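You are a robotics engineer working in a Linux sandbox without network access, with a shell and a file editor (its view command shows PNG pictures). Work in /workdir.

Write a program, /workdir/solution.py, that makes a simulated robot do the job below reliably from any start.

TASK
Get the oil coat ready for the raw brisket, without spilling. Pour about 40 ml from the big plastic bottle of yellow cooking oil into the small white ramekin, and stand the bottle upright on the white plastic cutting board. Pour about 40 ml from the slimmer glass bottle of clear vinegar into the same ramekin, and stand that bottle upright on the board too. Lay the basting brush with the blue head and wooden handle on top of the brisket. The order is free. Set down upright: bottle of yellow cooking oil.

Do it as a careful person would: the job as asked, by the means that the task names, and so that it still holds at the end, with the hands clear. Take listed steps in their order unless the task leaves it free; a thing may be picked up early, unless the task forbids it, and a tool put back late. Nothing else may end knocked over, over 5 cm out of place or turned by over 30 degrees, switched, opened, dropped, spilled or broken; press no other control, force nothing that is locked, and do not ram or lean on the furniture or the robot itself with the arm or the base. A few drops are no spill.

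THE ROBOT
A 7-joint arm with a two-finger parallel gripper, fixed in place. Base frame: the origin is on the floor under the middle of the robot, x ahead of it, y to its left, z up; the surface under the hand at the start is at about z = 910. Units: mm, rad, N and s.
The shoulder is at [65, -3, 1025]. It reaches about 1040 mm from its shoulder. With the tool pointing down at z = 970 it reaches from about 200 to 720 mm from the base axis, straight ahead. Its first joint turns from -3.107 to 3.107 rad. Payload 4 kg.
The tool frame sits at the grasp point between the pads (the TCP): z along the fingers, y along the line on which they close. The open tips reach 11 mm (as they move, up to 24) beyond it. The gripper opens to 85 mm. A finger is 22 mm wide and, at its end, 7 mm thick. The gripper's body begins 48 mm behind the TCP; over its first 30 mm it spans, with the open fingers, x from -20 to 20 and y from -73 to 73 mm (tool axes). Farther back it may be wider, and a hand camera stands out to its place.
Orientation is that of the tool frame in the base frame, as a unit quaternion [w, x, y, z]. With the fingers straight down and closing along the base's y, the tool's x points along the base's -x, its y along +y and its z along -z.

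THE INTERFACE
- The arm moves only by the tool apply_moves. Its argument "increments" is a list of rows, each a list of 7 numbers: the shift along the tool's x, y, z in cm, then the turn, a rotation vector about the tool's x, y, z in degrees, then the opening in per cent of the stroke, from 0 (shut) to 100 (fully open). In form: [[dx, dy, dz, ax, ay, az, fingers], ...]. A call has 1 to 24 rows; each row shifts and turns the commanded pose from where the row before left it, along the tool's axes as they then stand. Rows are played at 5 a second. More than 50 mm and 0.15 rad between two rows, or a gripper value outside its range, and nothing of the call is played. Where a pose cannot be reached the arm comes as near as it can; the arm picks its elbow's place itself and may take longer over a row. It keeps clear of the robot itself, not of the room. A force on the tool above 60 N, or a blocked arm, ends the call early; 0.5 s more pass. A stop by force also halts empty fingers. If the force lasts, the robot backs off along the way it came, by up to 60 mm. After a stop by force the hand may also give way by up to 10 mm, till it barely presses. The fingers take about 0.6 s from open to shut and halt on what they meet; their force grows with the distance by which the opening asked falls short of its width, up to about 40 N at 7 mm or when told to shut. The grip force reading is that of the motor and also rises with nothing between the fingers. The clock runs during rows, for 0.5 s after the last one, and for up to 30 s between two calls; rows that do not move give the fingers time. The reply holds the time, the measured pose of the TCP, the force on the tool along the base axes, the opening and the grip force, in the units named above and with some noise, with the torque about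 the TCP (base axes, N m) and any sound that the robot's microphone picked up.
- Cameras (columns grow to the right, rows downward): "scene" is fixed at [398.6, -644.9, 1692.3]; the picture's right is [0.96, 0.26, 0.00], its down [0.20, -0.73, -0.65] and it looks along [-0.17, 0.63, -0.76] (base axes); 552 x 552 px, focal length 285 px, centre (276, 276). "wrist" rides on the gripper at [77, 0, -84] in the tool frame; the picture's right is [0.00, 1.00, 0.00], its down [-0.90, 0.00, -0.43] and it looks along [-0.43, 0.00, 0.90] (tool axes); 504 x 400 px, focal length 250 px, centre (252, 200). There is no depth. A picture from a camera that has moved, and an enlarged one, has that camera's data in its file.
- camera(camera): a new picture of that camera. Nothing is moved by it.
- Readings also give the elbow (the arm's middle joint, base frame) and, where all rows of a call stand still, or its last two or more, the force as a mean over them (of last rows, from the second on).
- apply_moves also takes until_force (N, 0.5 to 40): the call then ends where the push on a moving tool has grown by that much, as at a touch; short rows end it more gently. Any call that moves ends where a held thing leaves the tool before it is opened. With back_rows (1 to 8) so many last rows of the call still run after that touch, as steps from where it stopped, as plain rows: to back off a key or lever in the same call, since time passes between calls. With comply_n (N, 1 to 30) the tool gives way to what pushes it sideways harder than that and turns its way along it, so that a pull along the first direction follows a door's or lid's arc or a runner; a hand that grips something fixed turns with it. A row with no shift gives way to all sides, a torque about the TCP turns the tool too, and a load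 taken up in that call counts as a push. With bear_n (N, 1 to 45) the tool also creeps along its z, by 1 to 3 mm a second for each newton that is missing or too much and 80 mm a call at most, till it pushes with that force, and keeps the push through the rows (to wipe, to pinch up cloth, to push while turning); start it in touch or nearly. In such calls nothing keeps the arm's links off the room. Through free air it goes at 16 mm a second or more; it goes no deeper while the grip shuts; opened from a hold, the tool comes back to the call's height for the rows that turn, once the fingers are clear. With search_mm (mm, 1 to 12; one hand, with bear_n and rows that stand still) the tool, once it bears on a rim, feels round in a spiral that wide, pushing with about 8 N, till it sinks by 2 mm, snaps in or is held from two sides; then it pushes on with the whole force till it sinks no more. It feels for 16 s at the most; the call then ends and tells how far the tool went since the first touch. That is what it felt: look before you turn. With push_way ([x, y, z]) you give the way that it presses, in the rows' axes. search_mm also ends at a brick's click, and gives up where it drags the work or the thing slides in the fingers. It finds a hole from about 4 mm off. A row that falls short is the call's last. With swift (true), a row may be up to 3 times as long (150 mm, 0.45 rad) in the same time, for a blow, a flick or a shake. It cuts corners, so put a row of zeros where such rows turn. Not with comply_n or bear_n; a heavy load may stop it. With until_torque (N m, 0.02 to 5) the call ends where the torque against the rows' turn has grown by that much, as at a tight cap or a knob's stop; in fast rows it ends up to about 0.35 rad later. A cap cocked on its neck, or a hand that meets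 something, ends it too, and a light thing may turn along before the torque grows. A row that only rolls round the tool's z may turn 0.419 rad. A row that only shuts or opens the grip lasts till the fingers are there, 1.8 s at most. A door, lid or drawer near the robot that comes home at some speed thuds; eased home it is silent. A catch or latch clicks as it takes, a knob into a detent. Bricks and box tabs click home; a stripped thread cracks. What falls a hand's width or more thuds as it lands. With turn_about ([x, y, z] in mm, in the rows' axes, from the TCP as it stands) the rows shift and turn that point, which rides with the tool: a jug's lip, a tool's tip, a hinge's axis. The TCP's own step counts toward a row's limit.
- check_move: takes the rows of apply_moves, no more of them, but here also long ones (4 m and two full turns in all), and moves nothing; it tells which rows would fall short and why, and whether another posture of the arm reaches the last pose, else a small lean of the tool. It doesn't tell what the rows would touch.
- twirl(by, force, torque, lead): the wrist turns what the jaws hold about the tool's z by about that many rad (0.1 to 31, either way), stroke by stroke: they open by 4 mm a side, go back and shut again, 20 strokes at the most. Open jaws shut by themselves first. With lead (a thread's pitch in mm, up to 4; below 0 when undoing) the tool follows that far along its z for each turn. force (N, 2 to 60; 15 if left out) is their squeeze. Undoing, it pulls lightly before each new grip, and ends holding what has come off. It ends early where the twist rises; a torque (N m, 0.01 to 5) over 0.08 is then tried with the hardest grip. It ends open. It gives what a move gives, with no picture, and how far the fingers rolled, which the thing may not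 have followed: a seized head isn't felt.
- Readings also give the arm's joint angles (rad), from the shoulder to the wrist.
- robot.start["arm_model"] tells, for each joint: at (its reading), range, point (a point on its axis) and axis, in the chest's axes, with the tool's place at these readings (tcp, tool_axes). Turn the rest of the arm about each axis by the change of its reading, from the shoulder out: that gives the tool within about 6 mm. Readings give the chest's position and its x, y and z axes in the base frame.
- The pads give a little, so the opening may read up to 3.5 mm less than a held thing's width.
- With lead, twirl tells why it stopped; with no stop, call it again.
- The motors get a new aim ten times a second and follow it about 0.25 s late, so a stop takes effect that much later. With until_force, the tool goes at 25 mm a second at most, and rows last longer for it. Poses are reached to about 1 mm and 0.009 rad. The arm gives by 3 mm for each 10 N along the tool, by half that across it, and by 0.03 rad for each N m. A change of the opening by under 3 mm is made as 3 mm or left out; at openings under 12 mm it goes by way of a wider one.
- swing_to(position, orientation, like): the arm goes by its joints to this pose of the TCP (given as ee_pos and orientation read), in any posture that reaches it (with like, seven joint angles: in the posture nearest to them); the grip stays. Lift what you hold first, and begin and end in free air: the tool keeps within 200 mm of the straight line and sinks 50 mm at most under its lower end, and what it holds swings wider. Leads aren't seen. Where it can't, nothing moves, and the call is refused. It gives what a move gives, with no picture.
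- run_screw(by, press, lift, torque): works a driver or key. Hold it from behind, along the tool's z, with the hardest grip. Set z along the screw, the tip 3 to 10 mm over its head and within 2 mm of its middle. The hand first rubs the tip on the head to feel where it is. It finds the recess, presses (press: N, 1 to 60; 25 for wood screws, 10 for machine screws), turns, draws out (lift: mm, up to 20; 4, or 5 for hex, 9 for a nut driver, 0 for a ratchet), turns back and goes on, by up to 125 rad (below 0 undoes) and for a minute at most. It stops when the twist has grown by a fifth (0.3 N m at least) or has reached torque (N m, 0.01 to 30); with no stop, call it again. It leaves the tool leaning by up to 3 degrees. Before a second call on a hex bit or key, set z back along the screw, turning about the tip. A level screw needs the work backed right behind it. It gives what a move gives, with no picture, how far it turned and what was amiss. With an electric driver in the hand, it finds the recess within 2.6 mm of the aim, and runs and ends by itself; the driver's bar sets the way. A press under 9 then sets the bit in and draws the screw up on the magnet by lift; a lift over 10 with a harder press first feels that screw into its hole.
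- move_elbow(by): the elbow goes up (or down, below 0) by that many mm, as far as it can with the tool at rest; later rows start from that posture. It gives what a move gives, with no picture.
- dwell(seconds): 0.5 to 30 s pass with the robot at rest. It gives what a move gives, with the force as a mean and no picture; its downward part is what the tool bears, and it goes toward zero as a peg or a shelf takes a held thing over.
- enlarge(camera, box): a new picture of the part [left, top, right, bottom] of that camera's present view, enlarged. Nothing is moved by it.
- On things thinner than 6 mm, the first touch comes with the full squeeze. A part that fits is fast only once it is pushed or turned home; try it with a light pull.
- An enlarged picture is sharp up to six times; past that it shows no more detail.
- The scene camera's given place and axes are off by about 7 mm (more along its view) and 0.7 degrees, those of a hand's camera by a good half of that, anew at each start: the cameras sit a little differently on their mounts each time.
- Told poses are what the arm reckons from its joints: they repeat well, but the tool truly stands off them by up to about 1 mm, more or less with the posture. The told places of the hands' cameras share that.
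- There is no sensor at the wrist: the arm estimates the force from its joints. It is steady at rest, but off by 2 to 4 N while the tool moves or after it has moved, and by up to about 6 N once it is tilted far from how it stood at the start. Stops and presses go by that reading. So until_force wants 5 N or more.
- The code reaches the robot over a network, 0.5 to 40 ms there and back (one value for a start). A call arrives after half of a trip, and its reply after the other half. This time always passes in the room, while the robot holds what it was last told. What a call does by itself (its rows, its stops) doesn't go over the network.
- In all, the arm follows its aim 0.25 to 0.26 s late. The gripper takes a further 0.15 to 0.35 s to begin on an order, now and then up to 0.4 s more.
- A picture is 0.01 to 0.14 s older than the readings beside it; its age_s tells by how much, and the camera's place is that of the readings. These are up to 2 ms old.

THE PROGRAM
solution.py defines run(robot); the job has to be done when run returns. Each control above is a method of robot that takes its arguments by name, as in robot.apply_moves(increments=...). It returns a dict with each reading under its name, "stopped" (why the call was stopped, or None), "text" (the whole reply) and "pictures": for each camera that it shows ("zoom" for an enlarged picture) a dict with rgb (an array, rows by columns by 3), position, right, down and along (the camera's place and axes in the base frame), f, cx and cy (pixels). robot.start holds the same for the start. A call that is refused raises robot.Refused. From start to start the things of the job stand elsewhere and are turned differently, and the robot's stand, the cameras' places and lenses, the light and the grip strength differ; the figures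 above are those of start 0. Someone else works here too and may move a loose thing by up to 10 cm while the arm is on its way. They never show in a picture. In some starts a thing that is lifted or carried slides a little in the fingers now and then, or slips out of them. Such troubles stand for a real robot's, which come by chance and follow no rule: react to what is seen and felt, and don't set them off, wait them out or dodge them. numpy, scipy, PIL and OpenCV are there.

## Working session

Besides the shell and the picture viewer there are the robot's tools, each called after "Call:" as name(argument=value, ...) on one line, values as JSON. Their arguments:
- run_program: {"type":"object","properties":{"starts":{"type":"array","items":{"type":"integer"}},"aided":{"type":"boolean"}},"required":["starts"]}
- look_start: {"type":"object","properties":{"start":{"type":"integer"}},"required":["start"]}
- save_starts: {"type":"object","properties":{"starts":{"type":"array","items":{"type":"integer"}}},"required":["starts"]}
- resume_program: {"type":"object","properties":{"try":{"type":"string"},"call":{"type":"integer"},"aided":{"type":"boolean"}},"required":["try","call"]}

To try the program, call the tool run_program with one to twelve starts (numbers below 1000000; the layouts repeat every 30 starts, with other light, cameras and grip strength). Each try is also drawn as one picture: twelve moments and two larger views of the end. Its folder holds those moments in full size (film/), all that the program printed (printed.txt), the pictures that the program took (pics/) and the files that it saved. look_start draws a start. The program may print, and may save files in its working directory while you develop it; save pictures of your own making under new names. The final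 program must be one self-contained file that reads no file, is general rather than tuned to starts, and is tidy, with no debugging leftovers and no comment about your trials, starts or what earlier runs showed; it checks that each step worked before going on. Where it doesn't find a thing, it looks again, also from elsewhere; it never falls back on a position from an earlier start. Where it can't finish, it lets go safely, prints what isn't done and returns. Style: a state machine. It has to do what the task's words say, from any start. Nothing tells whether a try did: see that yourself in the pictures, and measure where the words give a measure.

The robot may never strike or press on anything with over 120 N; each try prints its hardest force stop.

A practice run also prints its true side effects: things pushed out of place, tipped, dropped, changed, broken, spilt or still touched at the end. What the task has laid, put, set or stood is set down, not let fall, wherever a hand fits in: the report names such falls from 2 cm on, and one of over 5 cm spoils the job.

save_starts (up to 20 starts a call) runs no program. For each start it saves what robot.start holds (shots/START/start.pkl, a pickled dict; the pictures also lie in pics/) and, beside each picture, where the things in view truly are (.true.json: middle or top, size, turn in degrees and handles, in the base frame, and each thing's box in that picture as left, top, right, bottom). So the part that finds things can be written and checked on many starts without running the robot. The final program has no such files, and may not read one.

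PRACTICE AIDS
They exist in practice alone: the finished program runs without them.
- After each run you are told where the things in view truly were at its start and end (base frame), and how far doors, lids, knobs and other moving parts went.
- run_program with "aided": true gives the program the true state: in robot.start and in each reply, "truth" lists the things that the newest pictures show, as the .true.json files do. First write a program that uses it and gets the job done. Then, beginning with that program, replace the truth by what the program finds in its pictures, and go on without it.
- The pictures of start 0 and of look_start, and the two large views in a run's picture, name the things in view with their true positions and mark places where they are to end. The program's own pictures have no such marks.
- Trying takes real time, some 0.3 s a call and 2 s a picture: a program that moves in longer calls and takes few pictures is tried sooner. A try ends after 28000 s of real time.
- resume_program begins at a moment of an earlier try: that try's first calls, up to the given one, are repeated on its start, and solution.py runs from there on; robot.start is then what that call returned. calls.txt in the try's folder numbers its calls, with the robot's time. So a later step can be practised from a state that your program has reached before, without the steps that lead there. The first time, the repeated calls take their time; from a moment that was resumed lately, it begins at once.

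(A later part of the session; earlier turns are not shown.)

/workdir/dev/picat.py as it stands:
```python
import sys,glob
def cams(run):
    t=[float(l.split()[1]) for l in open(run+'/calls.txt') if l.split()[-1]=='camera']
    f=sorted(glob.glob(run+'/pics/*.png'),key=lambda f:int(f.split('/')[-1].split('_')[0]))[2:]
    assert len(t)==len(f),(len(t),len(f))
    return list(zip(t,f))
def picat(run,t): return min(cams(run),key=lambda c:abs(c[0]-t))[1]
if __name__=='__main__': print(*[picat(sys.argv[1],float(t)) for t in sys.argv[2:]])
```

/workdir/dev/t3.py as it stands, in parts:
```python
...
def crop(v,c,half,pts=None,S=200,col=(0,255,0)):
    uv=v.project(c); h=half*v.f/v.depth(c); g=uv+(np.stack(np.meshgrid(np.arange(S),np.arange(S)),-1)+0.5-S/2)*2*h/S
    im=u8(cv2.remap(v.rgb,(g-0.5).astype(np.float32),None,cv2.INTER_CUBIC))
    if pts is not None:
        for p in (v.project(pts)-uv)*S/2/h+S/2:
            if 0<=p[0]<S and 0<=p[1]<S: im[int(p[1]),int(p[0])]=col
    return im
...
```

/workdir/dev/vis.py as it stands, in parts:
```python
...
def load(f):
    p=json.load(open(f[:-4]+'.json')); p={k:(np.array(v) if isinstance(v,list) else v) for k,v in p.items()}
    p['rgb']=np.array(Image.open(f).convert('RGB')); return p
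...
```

View /workdir/dev/m.png

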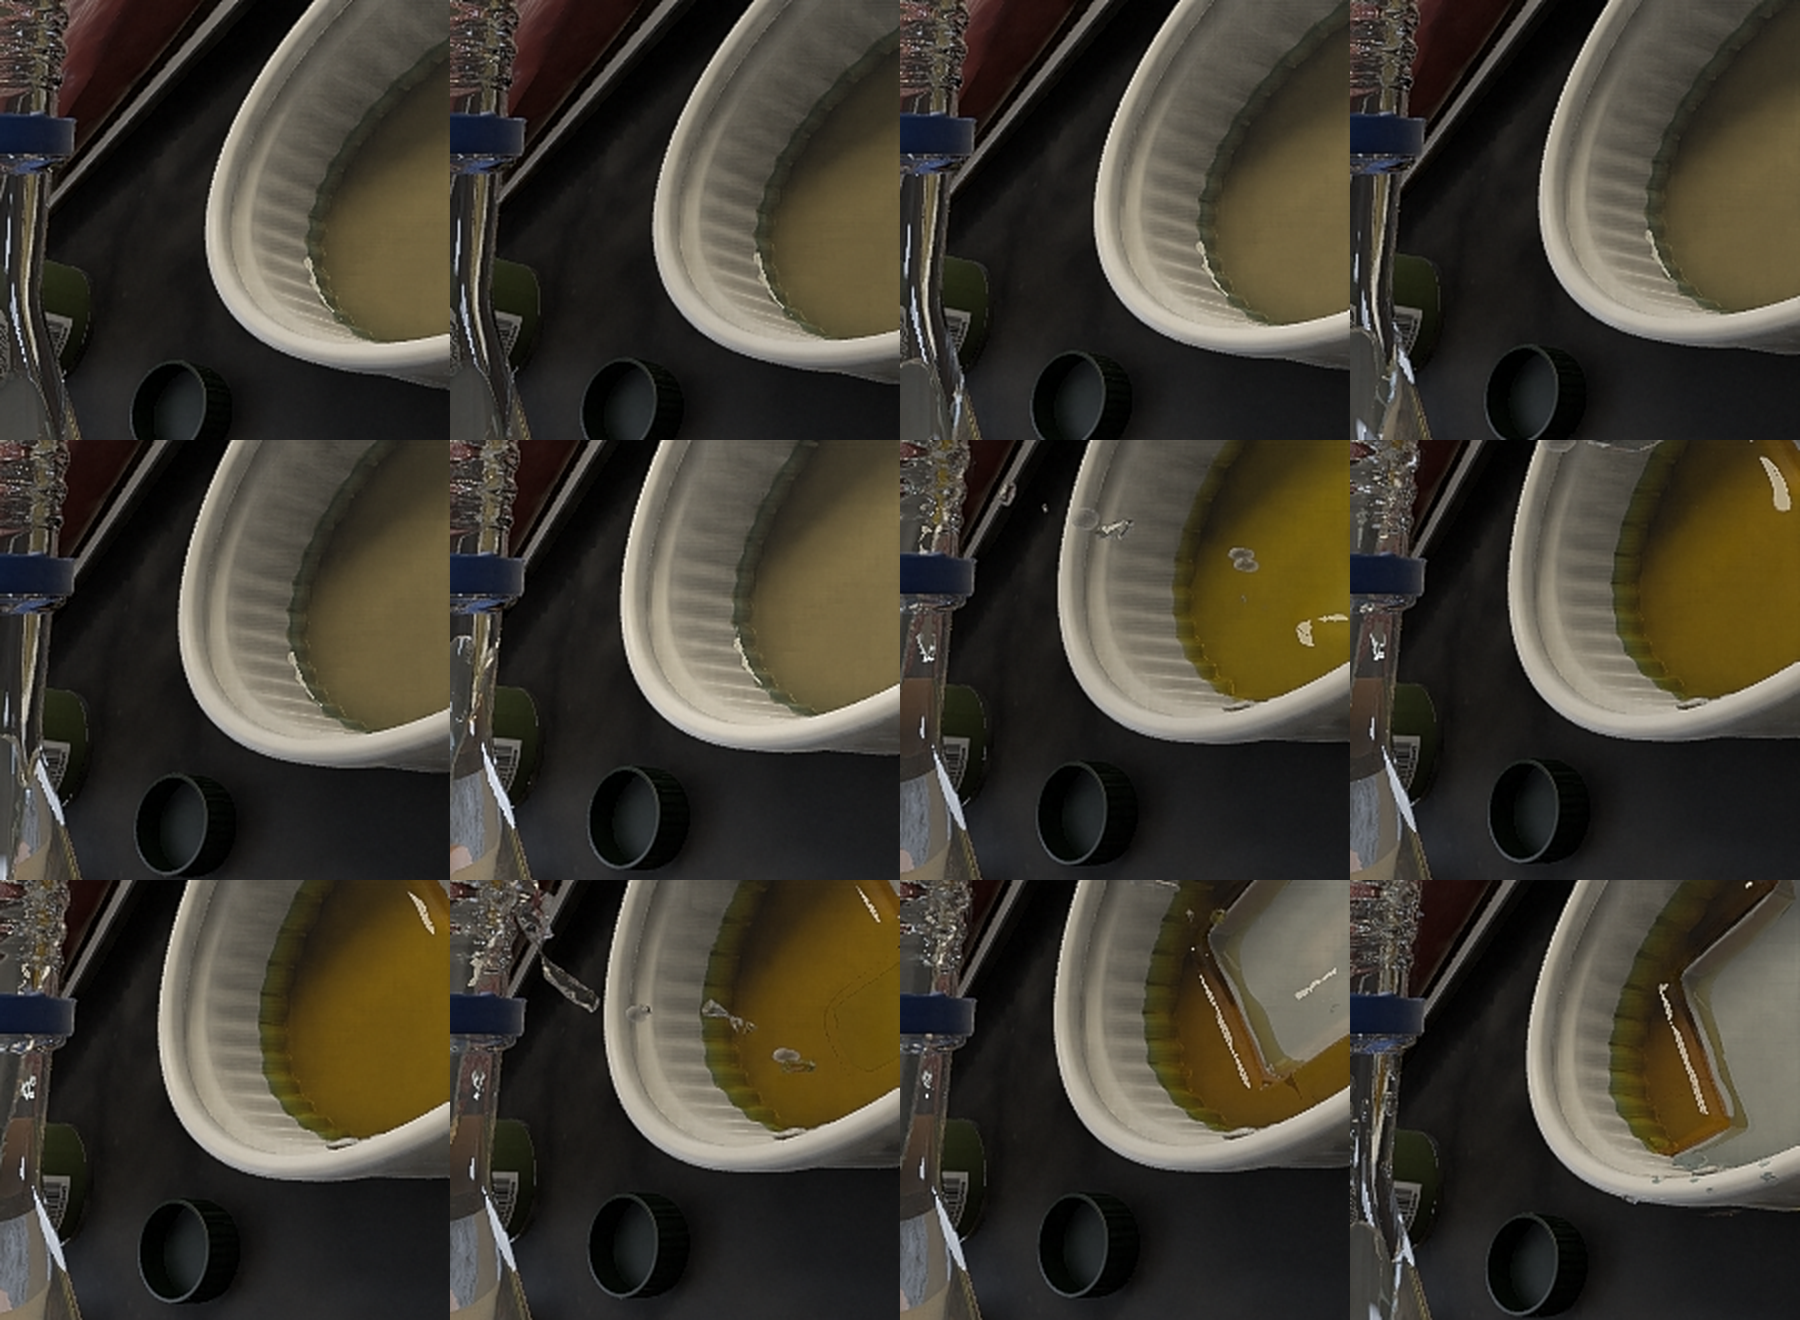

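Call:
run_program(starts=[1500,1501,1502,1504,1507,1511,1514,1517,1520,1521,1527,1528])

```text
start 1500: the program ran to its end; ended at 344 s after 330 calls; force stops 0; side effects: none; picture: runs/038_start1500/film.png
truly, at the start (base frame, mm): bottle of cooking oil middle [455.0, 155.0, 1053.0], turned -104.0 degrees; rub bowl middle [366.0, 14.0, 933.0], turned 98.0 degrees; meat board top [400.0, 490.0, 921.0], turned 90.0 degrees; bottle of vinegar middle [390.0, 263.0, 1026.0], turned 90.0 degrees; basting brush middle [550.0, 300.0, 916.0], turned 90.0 degrees; raw beef brisket middle [535.0, -221.0, 932.0]; salt dial middle [549.0, -41.0, 1066.0], turned to 0.0 degrees (shut -90.0, open 120.0); salt canister middle [550.0, -40.0, 989.0], turned 90.0 degrees; green oil cap middle [467.0, 32.0, 916.0], turned 90.0 degrees; grey baking sheet middle [517.0, -228.0, 919.0], turned 89.0 degrees; used paper towel middle [611.0, 64.0, 923.0], its own corners [[566.0, 150.0, 911.0], [554.0, 71.0, 938.0], [664.0, 62.0, 936.0], [681.0, 102.0, 910.0]], 61% lying open; pepper lid middle [748.0, -84.0, 1039.0], turned 55.0 degrees; jar of black pepper middle [748.0, -84.0, 977.0], turned 55.0 degrees
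truly, at the end (base frame, mm): bottle of cooking oil middle [450.0, 544.0, 1064.0], turned -61.0 degrees; rub bowl middle [366.0, 14.0, 933.0], turned 98.0 degrees; meat board top [400.0, 490.0, 921.0], turned 90.0 degrees; bottle of vinegar middle [335.0, 425.0, 1037.0], turned 100.0 degrees; basting brush middle [536.0, -225.0, 958.0], turned -22.0 degrees; raw beef brisket middle [535.0, -221.0, 932.0]
truly, parts that move: salt dial turns from -90 (shut) to 120 (open) degrees: 0 at the start, 0 to 0 on the way, 0 at the end; utensil drawer slides from 0 (shut) to 385 (open) mm: 0 at the start, 0 to 0 on the way, 0 at the end; kitchen scale tare button slides from 0 (shut) to 2 (open) mm: -0 at the start, -0 to -0 on the way, -0 at the end; dial turns from 0 (shut) to 355 (open) degrees: 0 at the start, 0 to 0 on the way, 0 at the end; head of the pepper mill turns from 0 (shut) to 3600 (open) degrees: -0 at the start, -0 to -0 on the way, -0 at the end; corner drawer slides from 0 (shut) to 425 (open) mm: 0 at the start, 0 to 0 on the way, 0 at the end
poured 44 ml of oil
poured 37 ml of vinegar
The job is done.

start 1501: the program ran to its end; ended at 347 s after 332 calls; force stops 0; side effects: none; picture: runs/038_start1501/film.png
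truly, at the start (base frame, mm): bottle of cooking oil middle [521.0, -294.0, 1053.0], turned 15.0 degrees; rub bowl middle [334.0, -320.0, 933.0], turned 5.0 degrees; meat board top [700.0, -7.0, 921.0], turned 45.0 degrees; bottle of vinegar middle [486.0, -149.0, 1026.0], turned 57.0 degrees; basting brush middle [672.0, -248.0, 916.0], turned 45.0 degrees; raw beef brisket middle [293.0, -605.0, 932.0]; plastic board middle [700.0, -7.0, 915.0], turned 45.0 degrees; green oil cap middle [423.0, -378.0, 916.0], turned 45.0 degrees
truly, at the end (base frame, mm): bottle of cooking oil middle [786.0, 61.0, 1064.0], turned -45.0 degrees; rub bowl middle [334.0, -320.0, 933.0], turned 5.0 degrees; meat board top [700.0, -7.0, 921.0], turned 45.0 degrees; bottle of vinegar middle [607.0, -5.0, 1037.0], turned 72.0 degrees; basting brush middle [293.0, -613.0, 958.0], turned -70.0 degrees; raw beef brisket middle [293.0, -605.0, 932.0]
truly, parts that move: salt dial turns from -90 (shut) to 120 (open) degrees: 0 at the start, 0 to 0 on the way, 0 at the end; dial turns from 0 (shut) to 355 (open) degrees: 0 at the start, 0 to 0 on the way, 0 at the end; kitchen scale tare button slides from 0 (shut) to 2 (open) mm: -0 at the start, -0 to -0 on the way, -0 at the end; corner drawer slides from 0 (shut) to 425 (open) mm: 0 at the start, 0 to 0 on the way, 0 at the end; utensil drawer slides from 0 (shut) to 385 (open) mm: 0 at the start, 0 to 0 on the way, 0 at the end
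poured 37 ml of oil
poured 37 ml of vinegar
The job is done.

start 1502: the program ran to its end; ended at 568 s after 438 calls; force stops 0; side effects: none; picture: runs/038_start1502/film.png
truly, at the start (base frame, mm): bottle of cooking oil middle [542.0, -86.0, 1053.0], turned 53.0 degrees; rub bowl middle [249.0, -130.0, 933.0], turned -74.0 degrees; meat board top [629.0, 205.0, 921.0], turned 45.0 degrees; bottle of vinegar middle [364.0, 12.0, 1026.0], turned -60.0 degrees; basting brush middle [739.0, -165.0, 916.0], turned 131.0 degrees; raw beef brisket middle [222.0, -393.0, 932.0]; salt dial middle [359.0, -276.0, 1066.0], turned to 0.0 degrees (shut -90.0, open 120.0); salt canister middle [361.0, -276.0, 989.0], turned 45.0 degrees; green oil cap middle [353.0, -166.0, 916.0], turned 45.0 degrees; used paper towel middle [476.0, -246.0, 923.0], its own corners [[506.0, -153.0, 911.0], [442.0, -200.0, 938.0], [513.0, -285.0, 936.0], [553.0, -268.0, 910.0]], 61% lying open; pepper lid middle [469.0, -446.0, 1039.0], turned 10.0 degrees; paper towel on the roll middle [625.0, -353.0, 1066.0], its own corners [[704.0, -380.0, 930.0], [704.0, -409.0, 1200.0], [630.0, -280.0, 1201.0], [630.0, -279.0, 930.0]], 5% lying open; roll of paper towels middle [645.0, -334.0, 1069.0], turned 45.0 degrees; grey baking sheet middle [204.0, -386.0, 919.0], turned 44.0 degrees; jar of black pepper middle [469.0, -446.0, 977.0], turned 10.0 degrees; paper towel on the roll middle [668.0, -338.0, 1067.0], its own corners [[631.0, -279.0, 930.0], [630.0, -279.0, 1201.0], [613.0, -380.0, 1204.0], [609.0, -377.0, 933.0]], 3% lying open
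truly, at the end (base frame, mm): bottle of cooking oil middle [709.0, 269.0, 1064.0], turned 49.0 degrees; rub bowl middle [249.0, -130.0, 933.0], turned -74.0 degrees; meat board top [629.0, 205.0, 921.0], turned 45.0 degrees; bottle of vinegar middle [586.0, 68.0, 1037.0], turned -95.0 degrees; basting brush middle [220.0, -401.0, 958.0], turned -66.0 degrees; raw beef brisket middle [222.0, -393.0, 932.0]
truly, parts that move: salt dial turns from -90 (shut) to 120 (open) degrees: 0 at the start, 0 to 0 on the way, 0 at the end; kitchen scale tare button slides from 0 (shut) to 2 (open) mm: -0 at the start, -0 to -0 on the way, -0 at the end; utensil drawer slides from 0 (shut) to 385 (open) mm: 0 at the start, 0 to 0 on the way, 0 at the end; dial turns from 0 (shut) to 355 (open) degrees: 0 at the start, 0 to 0 on the way, 0 at the end; head of the pepper mill turns from 0 (shut) to 3600 (open) degrees: -0 at the start, -0 to -0 on the way, -0 at the end
poured 42 ml of oil
GRASP: the vinegar did not come up with the hand
GRASP: the vinegar did not come up with the hand
poured 38 ml of vinegar
The job is done.

start 1504: the program ran to its end; ended at 465 s after 425 calls; force stops 0; side effects: none; picture: runs/038_start1504/film.png
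truly, at the start (base frame, mm): bottle of cooking oil middle [293.0, 450.0, 1053.0], turned 105.0 degrees; rub bowl middle [317.0, 259.0, 933.0], turned 149.0 degrees; meat board top [7.0, 629.0, 921.0], turned 135.0 degrees; bottle of vinegar middle [209.0, 359.0, 1026.0], turned -136.0 degrees; basting brush middle [247.0, 601.0, 916.0], turned 135.0 degrees; raw beef brisket middle [605.0, 222.0, 932.0]; salt dial middle [488.0, 359.0, 1066.0], turned to 0.0 degrees (shut -90.0, open 120.0); green oil cap middle [378.0, 353.0, 916.0], turned 135.0 degrees; salt canister middle [488.0, 361.0, 989.0], turned 135.0 degrees; used paper towel middle [458.0, 476.0, 923.0], its own corners [[365.0, 506.0, 911.0], [412.0, 442.0, 938.0], [497.0, 513.0, 936.0], [480.0, 553.0, 910.0]], 61% lying open
truly, at the end (base frame, mm): bottle of cooking oil middle [50.0, 519.0, 1064.0], turned 145.0 degrees; rub bowl middle [317.0, 259.0, 933.0], turned 149.0 degrees; meat board top [7.0, 629.0, 921.0], turned 135.0 degrees; bottle of vinegar middle [-38.0, 577.0, 1037.0], turned -127.0 degrees; basting brush middle [604.0, 223.0, 958.0], turned -170.0 degrees; raw beef brisket middle [605.0, 222.0, 932.0]; salt dial middle [488.0, 359.0, 1066.0], turned to 0.0 degrees (shut -90.0, open 120.0); salt canister middle [488.0, 361.0, 989.0], turned 135.0 degrees
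truly, parts that move: salt dial turns from -90 (shut) to 120 (open) degrees: 0 at the start, 0 to 0 on the way, 0 at the end; kitchen scale tare button slides from 0 (shut) to 2 (open) mm: -0 at the start, -0 to -0 on the way, -0 at the end; head of the pepper mill turns from 0 (shut) to 3600 (open) degrees: -0 at the start, -0 to -0 on the way, -0 at the end; corner drawer slides from 0 (shut) to 425 (open) mm: 0 at the start, 0 to 0 on the way, 0 at the end; dial turns from 0 (shut) to 355 (open) degrees: 0 at the start, 0 to 0 on the way, 0 at the end
GRASP: the held thing left the fingers
poured 41 ml of oil
poured 38 ml of vinegar
The job is done.

start 1507: the program ran to its end; ended at 336 s after 343 calls; force stops 0; side effects: none; picture: runs/038_start1507/film.png
truly, at the start (base frame, mm): bottle of cooking oil middle [476.0, 161.0, 1053.0], turned 60.0 degrees; rub bowl middle [373.0, 24.0, 933.0], turned -20.0 degrees; meat board top [400.0, 490.0, 921.0], turned 90.0 degrees; bottle of vinegar middle [352.0, 202.0, 1026.0], turned 124.0 degrees; basting brush middle [550.0, 300.0, 916.0], turned 90.0 degrees; raw beef brisket middle [535.0, -221.0, 932.0]; salt dial middle [549.0, -41.0, 1066.0], turned to 0.0 degrees (shut -90.0, open 120.0); salt canister middle [550.0, -40.0, 989.0], turned 90.0 degrees; green oil cap middle [467.0, 32.0, 916.0], turned 90.0 degrees; used paper towel middle [611.0, 64.0, 923.0], its own corners [[566.0, 150.0, 911.0], [554.0, 71.0, 938.0], [664.0, 62.0, 936.0], [681.0, 102.0, 910.0]], 61% lying open; grey baking sheet middle [517.0, -228.0, 919.0], turned 89.0 degrees; pepper lid middle [748.0, -84.0, 1039.0], turned 55.0 degrees; jar of black pepper middle [748.0, -84.0, 977.0], turned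 55.0 degrees; paper towel on the roll middle [791.0, 93.0, 1066.0], its own corners [[867.0, 130.0, 930.0], [887.0, 109.0, 1200.0], [743.0, 148.0, 1201.0], [743.0, 149.0, 930.0]], 5% lying open; roll of paper towels middle [792.0, 120.0, 1069.0], turned 90.0 degrees
truly, at the end (base frame, mm): bottle of cooking oil middle [397.0, 601.0, 1064.0], turned 120.0 degrees; rub bowl middle [373.0, 24.0, 933.0], turned -20.0 degrees; meat board top [400.0, 490.0, 921.0], turned 90.0 degrees; bottle of vinegar middle [334.0, 423.0, 1037.0], turned 144.0 degrees; basting brush middle [539.0, -226.0, 958.0], turned -20.0 degrees; raw beef brisket middle [536.0, -221.0, 932.0]
truly, parts that move: salt dial turns from -90 (shut) to 120 (open) degrees: 0 at the start, 0 to 0 on the way, 0 at the end; utensil drawer slides from 0 (shut) to 385 (open) mm: 0 at the start, 0 to 0 on the way, 0 at the end; kitchen scale tare button slides from 0 (shut) to 2 (open) mm: -0 at the start, -0 to -0 on the way, -0 at the end; head of the pepper mill turns from 0 (shut) to 3600 (open) degrees: -0 at the start, -0 to -0 on the way, -0 at the end; dial turns from 0 (shut) to 355 (open) degrees: 0 at the start, 0 to 0 on the way, 0 at the end; corner drawer slides from 0 (shut) to 425 (open) mm: 0 at the start, 0 to 0 on the way, 0 at the end
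poured 36 ml of oil
poured 43 ml of vinegar
The job is done.

start 1511: the program ran to its end; ended at 394 s after 366 calls; force stops 0; side effects: none; picture: runs/038_start1511/film.png
truly, at the start (base frame, mm): bottle of cooking oil middle [393.0, -291.0, 1053.0], turned -144.0 degrees; rub bowl middle [273.0, -218.0, 933.0], turned 36.0 degrees; meat board top [594.0, 28.0, 921.0], turned 45.0 degrees; bottle of vinegar middle [387.0, -118.0, 1026.0], turned -119.0 degrees; basting brush middle [566.0, -212.0, 916.0], turned 45.0 degrees; raw beef brisket middle [187.0, -570.0, 932.0]; salt dial middle [323.0, -453.0, 1066.0], turned to 0.0 degrees (shut -90.0, open 120.0); salt canister middle [325.0, -453.0, 989.0], turned 45.0 degrees; green oil cap middle [317.0, -343.0, 916.0], turned 45.0 degrees; used paper towel middle [441.0, -422.0, 923.0], its own corners [[471.0, -330.0, 911.0], [407.0, -377.0, 938.0], [478.0, -462.0, 936.0], [518.0, -445.0, 910.0]], 61% lying open; grey baking sheet middle [169.0, -563.0, 919.0], turned 44.0 degrees; pepper lid middle [434.0, -623.0, 1039.0], turned 10.0 degrees; paper towel on the roll middle [590.0, -530.0, 1066.0], its own corners [[669.0, -557.0, 930.0], [669.0, -586.0, 1200.0], [594.0, -456.0, 1201.0], [595.0, -456.0, 930.0]], 5% lying open; roll of paper towels middle [609.0, -511.0, 1069.0], turned 45.0 degrees; jar of black pepper middle [434.0, -623.0, 977.0], turned 10.0 degrees
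truly, at the end (base frame, mm): bottle of cooking oil middle [673.0, 99.0, 1064.0], turned -134.0 degrees; rub bowl middle [273.0, -218.0, 933.0], turned 36.0 degrees; meat board top [594.0, 28.0, 921.0], turned 45.0 degrees; bottle of vinegar middle [502.0, 32.0, 1037.0], turned -108.0 degrees; basting brush middle [189.0, -573.0, 958.0], turned -69.0 degrees; raw beef brisket middle [187.0, -570.0, 932.0]; head of the pepper mill middle [530.0, 460.0, 1053.0], turned to -0.0 degrees (shut 0.0, open 3600.0)
truly, parts that move: salt dial turns from -90 (shut) to 120 (open) degrees: 0 at the start, 0 to 0 on the way, 0 at the end; head of the pepper mill turns from 0 (shut) to 3600 (open) degrees: -0 at the start, -0 to -0 on the way, -0 at the end; kitchen scale tare button slides from 0 (shut) to 2 (open) mm: -0 at the start, -0 to -0 on the way, -0 at the end; dial turns from 0 (shut) to 355 (open) degrees: 0 at the start, 0 to 0 on the way, 0 at the end; corner drawer slides from 0 (shut) to 425 (open) mm: 0 at the start, 0 to 0 on the way, 0 at the end
poured 41 ml of oil
poured 41 ml of vinegar
The job is done.

start 1514: the program ran to its end; ended at 384 s after 362 calls; force stops 0; side effects: none; picture: runs/038_start1514/film.png
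truly, at the start (base frame, mm): bottle of cooking oil middle [539.0, 149.0, 1053.0], turned 122.0 degrees; rub bowl middle [463.0, -16.0, 933.0], turned 58.0 degrees; meat board top [500.0, 490.0, 921.0], turned 90.0 degrees; bottle of vinegar middle [490.0, 263.0, 1026.0], turned 90.0 degrees; basting brush middle [650.0, 300.0, 916.0], turned 90.0 degrees; raw beef brisket middle [635.0, -221.0, 932.0]; head of the pepper mill middle [150.0, 750.0, 1053.0], turned to -0.0 degrees (shut 0.0, open 3600.0)
truly, at the end (base frame, mm): bottle of cooking oil middle [453.0, 383.0, 1064.0], turned 155.0 degrees; rub bowl middle [463.0, -16.0, 933.0], turned 58.0 degrees; meat board top [500.0, 490.0, 921.0], turned 90.0 degrees; bottle of vinegar middle [564.0, 617.0, 1037.0], turned 165.0 degrees; basting brush middle [637.0, -224.0, 958.0], turned -22.0 degrees; raw beef brisket middle [635.0, -221.0, 932.0]
truly, parts that move: head of the pepper mill turns from 0 (shut) to 3600 (open) degrees: -0 at the start, -0 to -0 on the way, -0 at the end; salt dial turns from -90 (shut) to 120 (open) degrees: 0 at the start, 0 to 0 on the way, 0 at the end; kitchen scale tare button slides from 0 (shut) to 2 (open) mm: -0 at the start, -0 to -0 on the way, -0 at the end; dial turns from 0 (shut) to 355 (open) degrees: 0 at the start, 0 to 0 on the way, 0 at the end
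poured 40 ml of oil
poured 42 ml of vinegar
The job is done.

start 1517: the program ran to its end; ended at 388 s after 413 calls; force stops 0; side effects: none; picture: runs/038_start1517/film.png
truly, at the start (base frame, mm): bottle of cooking oil middle [521.0, -294.0, 1053.0], turned 15.0 degrees; rub bowl middle [356.0, -277.0, 933.0], turned 53.0 degrees; meat board top [700.0, -7.0, 921.0], turned 45.0 degrees; bottle of vinegar middle [469.0, -173.0, 1026.0], turned -25.0 degrees; basting brush middle [672.0, -248.0, 916.0], turned 45.0 degrees; raw beef brisket middle [293.0, -605.0, 932.0]; salt dial middle [429.0, -488.0, 1066.0], turned to 0.0 degrees (shut -90.0, open 120.0); salt canister middle [431.0, -488.0, 989.0], turned 45.0 degrees; green oil cap middle [423.0, -378.0, 916.0], turned 45.0 degrees; grey baking sheet middle [275.0, -598.0, 919.0], turned 44.0 degrees; used paper towel middle [547.0, -458.0, 923.0], its own corners [[577.0, -365.0, 911.0], [513.0, -412.0, 938.0], [584.0, -497.0, 936.0], [624.0, -480.0, 910.0]], 61% lying open
truly, at the end (base frame, mm): bottle of cooking oil middle [774.0, 69.0, 1064.0], turned -47.0 degrees; rub bowl middle [356.0, -277.0, 933.0], turned 53.0 degrees; meat board top [700.0, -7.0, 921.0], turned 45.0 degrees; bottle of vinegar middle [604.0, -1.0, 1037.0], turned -4.0 degrees; raw beef brisket middle [293.0, -605.0, 932.0]
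truly, parts that move: salt dial turns from -90 (shut) to 120 (open) degrees: 0 at the start, 0 to 0 on the way, 0 at the end; utensil drawer slides from 0 (shut) to 385 (open) mm: 0 at the start, 0 to 0 on the way, 0 at the end; head of the pepper mill turns from 0 (shut) to 3600 (open) degrees: -0 at the start, -0 to -0 on the way, -0 at the end; dial turns from 0 (shut) to 355 (open) degrees: 0 at the start, 0 to 0 on the way, 0 at the end; kitchen scale tare button slides from 0 (shut) to 2 (open) mm: -0 at the start, -0 to -0 on the way, -0 at the end
poured 37 ml of oil
poured 42 ml of vinegar
The job is done.

start 1520: the program ran to its end; ended at 399 s after 368 calls; force stops 0; side effects: none; picture: runs/038_start1520/film.png
truly, at the start (base frame, mm): bottle of cooking oil middle [532.0, 255.0, 1053.0], turned 9.0 degrees; rub bowl middle [418.0, 64.0, 933.0], turned -94.0 degrees; bottle of vinegar middle [393.0, 254.0, 1026.0], turned -140.0 degrees; basting brush middle [744.0, 350.0, 916.0], turned 10.0 degrees; raw beef brisket middle [585.0, -171.0, 932.0]; plastic board middle [450.0, 540.0, 915.0], turned 90.0 degrees
truly, at the end (base frame, mm): bottle of cooking oil middle [501.0, 444.0, 1064.0], turned 14.0 degrees; rub bowl middle [418.0, 64.0, 933.0], turned -94.0 degrees; meat board top [450.0, 540.0, 921.0], turned 90.0 degrees; bottle of vinegar middle [384.0, 666.0, 1037.0], turned -160.0 degrees; basting brush middle [588.0, -179.0, 959.0], turned -22.0 degrees; raw beef brisket middle [585.0, -171.0, 932.0]; salt dial middle [599.0, 9.0, 1066.0], turned to 0.0 degrees (shut -90.0, open 120.0)
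truly, parts that move: salt dial turns from -90 (shut) to 120 (open) degrees: 0 at the start, 0 to 0 on the way, 0 at the end; utensil drawer slides from 0 (shut) to 385 (open) mm: 0 at the start, 0 to 0 on the way, 0 at the end; corner drawer slides from 0 (shut) to 425 (open) mm: 0 at the start, 0 to 0 on the way, 0 at the end; head of the pepper mill turns from 0 (shut) to 3600 (open) degrees: -0 at the start, -0 to -0 on the way, -0 at the end; dial turns from 0 (shut) to 355 (open) degrees: 0 at the start, 0 to 0 on the way, 0 at the end; kitchen scale tare button slides from 0 (shut) to 2 (open) mm: -0 at the start, -0 to -0 on the way, -0 at the end
poured 38 ml of oil
poured 39 ml of vinegar
PICK_BRUSH: the fingers did not close on the brush's handle
The job is done.

start 1521: the program ran to its end; ended at 339 s after 333 calls; force stops 0; side effects: none; picture: runs/038_start1521/film.png
truly, at the start (base frame, mm): bottle of cooking oil middle [309.0, 392.0, 1053.0], turned 92.0 degrees; rub bowl middle [313.0, 229.0, 933.0], turned 116.0 degrees; meat board top [350.0, 740.0, 921.0], turned 90.0 degrees; bottle of vinegar middle [568.0, 494.0, 1026.0], turned 1.0 degrees; basting brush middle [500.0, 550.0, 916.0], turned 90.0 degrees; raw beef brisket middle [485.0, 29.0, 932.0]; salt dial middle [499.0, 209.0, 1066.0], turned to 0.0 degrees (shut -90.0, open 120.0); salt canister middle [500.0, 210.0, 989.0], turned 90.0 degrees; grey baking sheet middle [467.0, 22.0, 919.0], turned 89.0 degrees; green oil cap middle [417.0, 282.0, 916.0], turned 90.0 degrees; pepper lid middle [697.0, 166.0, 1039.0], turned 55.0 degrees; used paper towel middle [560.0, 314.0, 923.0], its own corners [[516.0, 400.0, 911.0], [504.0, 321.0, 938.0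], [614.0, 312.0, 936.0], [631.0, 352.0, 910.0]], 61% lying open; jar of black pepper middle [697.0, 166.0, 977.0], turned 55.0 degrees
truly, at the end (base frame, mm): bottle of cooking oil middle [349.0, 854.0, 1064.0], turned 102.0 degrees; rub bowl middle [313.0, 229.0, 933.0], turned 116.0 degrees; meat board top [350.0, 740.0, 921.0], turned 90.0 degrees; bottle of vinegar middle [286.0, 675.0, 1037.0], turned 81.0 degrees; basting brush middle [494.0, 9.0, 958.0], turned -25.0 degrees; raw beef brisket middle [485.0, 29.0, 932.0]; salt dial middle [499.0, 209.0, 1066.0], turned to 0.0 degrees (shut -90.0, open 120.0); salt canister middle [500.0, 210.0, 989.0], turned 90.0 degrees
truly, parts that move: salt dial turns from -90 (shut) to 120 (open) degrees: 0 at the start, 0 to 0 on the way, 0 at the end; kitchen scale tare button slides from 0 (shut) to 2 (open) mm: -0 at the start, -0 to -0 on the way, -0 at the end; head of the pepper mill turns from 0 (shut) to 3600 (open) degrees: -0 at the start, -0 to -0 on the way, -0 at the end; dial turns from 0 (shut) to 355 (open) degrees: 0 at the start, 0 to 0 on the way, 0 at the end; corner drawer slides from 0 (shut) to 425 (open) mm: 0 at the start, 0 to 0 on the way, 0 at the end
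poured 42 ml of oil
poured 42 ml of vinegar
The job is done.

start 1527: the program ran to its end; ended at 429 s after 379 calls; force stops 0; side effects: none; picture: runs/038_start1527/film.png
truly, at the start (base frame, mm): bottle of cooking oil middle [484.0, 160.0, 1053.0], turned 1.0 degrees; rub bowl middle [416.0, 22.0, 933.0], turned 119.0 degrees; meat board top [450.0, 490.0, 921.0], turned 90.0 degrees; bottle of vinegar middle [440.0, 263.0, 1026.0], turned 90.0 degrees; basting brush middle [600.0, 300.0, 916.0], turned 90.0 degrees; raw beef brisket middle [585.0, -221.0, 932.0]; plastic board middle [450.0, 490.0, 915.0], turned 90.0 degrees; green oil cap middle [517.0, 32.0, 916.0], turned 90.0 degrees; salt dial middle [599.0, -41.0, 1066.0], turned to 0.0 degrees (shut -90.0, open 120.0)
truly, at the end (base frame, mm): bottle of cooking oil middle [496.0, 552.0, 1064.0], turned 24.0 degrees; rub bowl middle [416.0, 22.0, 933.0], turned 119.0 degrees; meat board top [450.0, 490.0, 921.0], turned 90.0 degrees; bottle of vinegar middle [383.0, 404.0, 1037.0], turned -135.0 degrees; basting brush middle [589.0, -226.0, 958.0], turned -21.0 degrees; raw beef brisket middle [586.0, -221.0, 932.0]; salt dial middle [599.0, -41.0, 1066.0], turned to 0.0 degrees (shut -90.0, open 120.0)
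truly, parts that move: salt dial turns from -90 (shut) to 120 (open) degrees: 0 at the start, 0 to 0 on the way, 0 at the end; dial turns from 0 (shut) to 355 (open) degrees: 0 at the start, 0 to 0 on the way, 0 at the end; kitchen scale tare button slides from 0 (shut) to 2 (open) mm: -0 at the start, -0 to -0 on the way, -0 at the end; corner drawer slides from 0 (shut) to 425 (open) mm: 0 at the start, 0 to 0 on the way, 0 at the end; head of the pepper mill turns from 0 (shut) to 3600 (open) degrees: -0 at the start, -0 to -0 on the way, -0 at the end
poured 40 ml of oil
poured 43 ml of vinegar
STAND: the vinegar does not stand where it was expected
The job is done.

start 1528: the program ran to its end; ended at 511 s after 411 calls; force stops 0; side effects: none; picture: runs/038_start1528/film.png
truly, at the start (base frame, mm): bottle of cooking oil middle [518.0, 55.0, 1053.0], turned -158.0 degrees; rub bowl middle [399.0, -54.0, 933.0], turned 81.0 degrees; meat board top [771.0, 276.0, 921.0], turned 45.0 degrees; bottle of vinegar middle [603.0, 122.0, 1026.0], turned 45.0 degrees; basting brush middle [742.0, 35.0, 916.0], turned 45.0 degrees; raw beef brisket middle [363.0, -322.0, 932.0]; salt dial middle [500.0, -206.0, 1066.0], turned to 0.0 degrees (shut -90.0, open 120.0); salt canister middle [502.0, -205.0, 989.0], turned 45.0 degrees; grey baking sheet middle [345.0, -315.0, 919.0], turned 44.0 degrees; green oil cap middle [494.0, -96.0, 916.0], turned 45.0 degrees; pepper lid middle [611.0, -376.0, 1039.0], turned 10.0 degrees; used paper towel middle [618.0, -175.0, 923.0], its own corners [[647.0, -83.0, 911.0], [583.0, -130.0, 938.0], [654.0, -214.0, 936.0], [695.0, -197.0, 910.0]], 61% lying open; jar of black pepper middle [611.0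, -376.0, 977.0], turned 10.0 degrees
truly, at the end (base frame, mm): bottle of cooking oil middle [824.0, 378.0, 1064.0], turned -111.0 degrees; rub bowl middle [399.0, -54.0, 933.0], turned 81.0 degrees; meat board top [771.0, 276.0, 921.0], turned 45.0 degrees; bottle of vinegar middle [671.0, 285.0, 1037.0], turned 54.0 degrees; basting brush middle [358.0, -339.0, 958.0], turned -69.0 degrees; raw beef brisket middle [364.0, -322.0, 932.0]
truly, parts that move: salt dial turns from -90 (shut) to 120 (open) degrees: 0 at the start, 0 to 0 on the way, 0 at the end; kitchen scale tare button slides from 0 (shut) to 2 (open) mm: -0 at the start, -0 to -0 on the way, -0 at the end; head of the pepper mill turns from 0 (shut) to 3600 (open) degrees: -0 at the start, -0 to -0 on the way, -0 at the end; utensil drawer slides from 0 (shut) to 385 (open) mm: 0 at the start, 0 to 0 on the way, 0 at the end; dial turns from 0 (shut) to 355 (open) degrees: 0 at the start, 0 to 0 on the way, 0 at the end
POUR: the oil's neck is not where it should be in the hand
poured 40 ml of oil
poured 40 ml of vinegar
The job is done.
```

```bash
cd /workdir && python3 - <<'P'
from PIL import Image, ImageDraw
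import glob,sys
sys.path.insert(0,'dev')
from picat import cams
runs=sorted(glob.glob('runs/038_*'))
M=Image.new('RGB',(4*400,3*400))
for i,r in enumerate(runs):
    im=Image.open(r+'/film.png').convert('RGB'); x,y=(i%4)*400,(i//4)*400
    M.paste(im.crop((120,600,520,1000)),(x,y)); ImageDraw.Draw(M).text((x+5,y+5),r[-4:],fill=(255,0,0))
M.save('dev/end0.png')
def before_survey(run,k):
    L=[l.split() for l in open(run+'/calls.txt')]; C=cams(run)
    import json
    hi=[json.load(open(f[:-4]+'.json'))['position'][2]>1400 for t,f in C]
    st=[i for i in range(1,len(C)-19) if all(hi[i:i+20]) and not hi[i-1]]
    return C[st[k]-2],C[st[k]-1]
C=cams('runs/038_start1517'); sel=[C[-9],C[-8],*before_survey('runs/038_start1527',0),*before_survey('runs/038_start1528',0)]
C=cams('runs/038_start1528'); print(sel); print([(t,f[-13:]) for t,f in C[20:36]])
M=Image.new('RGB',(3*504,2*400))
for i,(t,f) in enumerate(sel):
    x,y=(i//2)*504,(i%2)*400; M.paste(Image.open(f),(x,y)); ImageDraw.Draw(M).text((x+5,y+5),f[14:18]+f' {t}',fill=(255,0,0))
M.save('dev/m.png')
P
cmp solution.py dev/solution_037.py && echo unchanged; grep -n "open(\|pickle\|truth\|start [0-9]\|trial run\|debug" solution.py
```

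```text
[(371.9, 'runs/038_start1517/pics/429_wrist.png'), (377.6, 'runs/038_start1517/pics/432_wrist.png'), (267.6, 'runs/038_start1527/pics/295_wrist.png'), (278.8, 'runs/038_start1527/pics/303_wrist.png'), (164.2, 'runs/038_start1528/pics/115_wrist.png'), (178.0, 'runs/038_start1528/pics/124_wrist.png')]
[(79.0, '050_wrist.png'), (80.8, '052_wrist.png'), (110.1, '074_wrist.png'), (120.6, '077_wrist.png'), (122.6, '079_wrist.png'), (124.2, '081_wrist.png'), (131.6, '087_wrist.png'), (133.4, '089_wrist.png'), (145.7, '100_wrist.png'), (146.2, '101_wrist.png'), (164.2, '115_wrist.png'), (178.0, '124_wrist.png'), (188.0, '127_wrist.png'), (189.4, '129_wrist.png'), (190.8, '131_wrist.png'), (192.3, '133_wrist.png')]
unchanged
```

View /workdir/dev/end0.png

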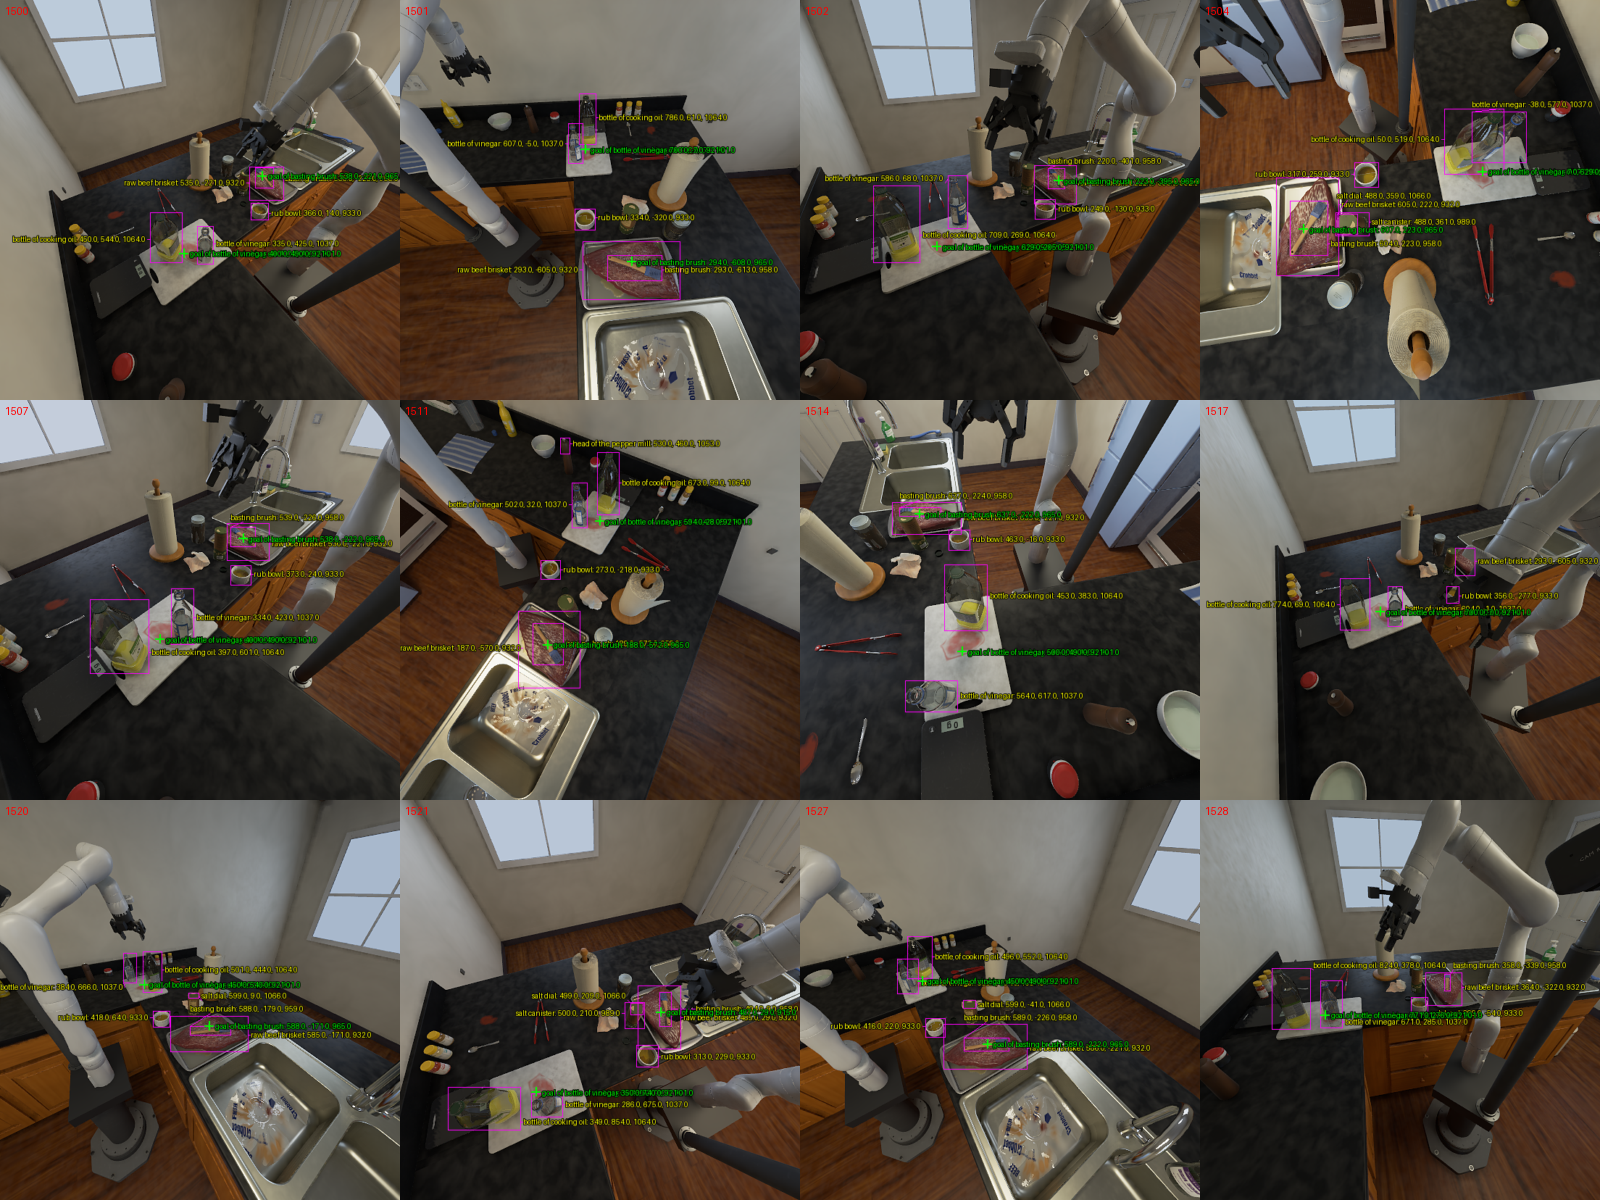

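View /workdir/dev/m.png

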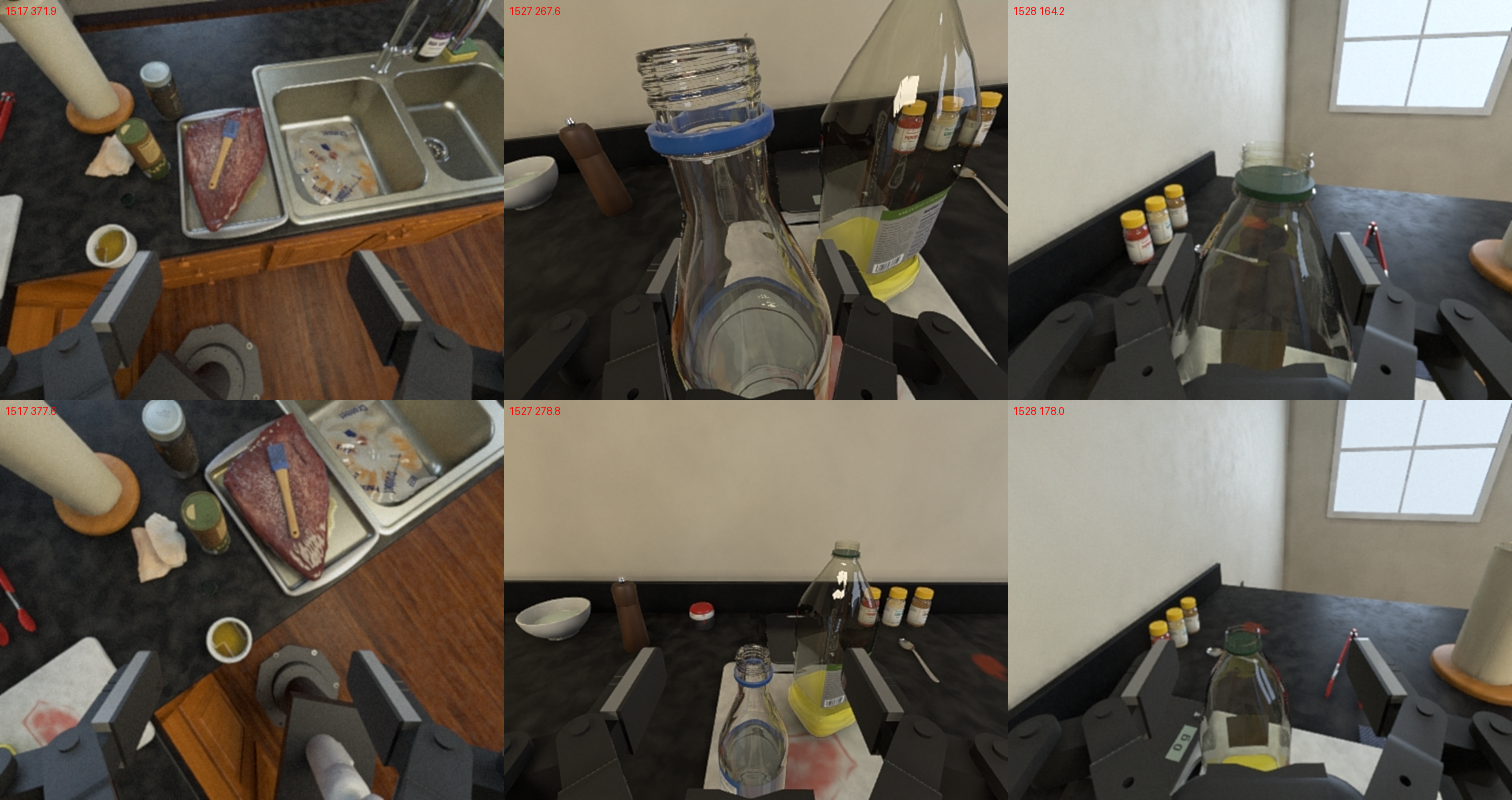

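```bash
cd /workdir && cmp solution.py dev/solution_037.py && echo "identical to tested build" && python3 -c "import ast;ast.parse(open('solution.py').read());print('parses')" && wc -l solution.py && grep -nE "open\(|truth|pickle|imwrite|np\.load|\.save\(" solution.py || true
```

```text
identical to tested build
parses
1863 solution.py
```

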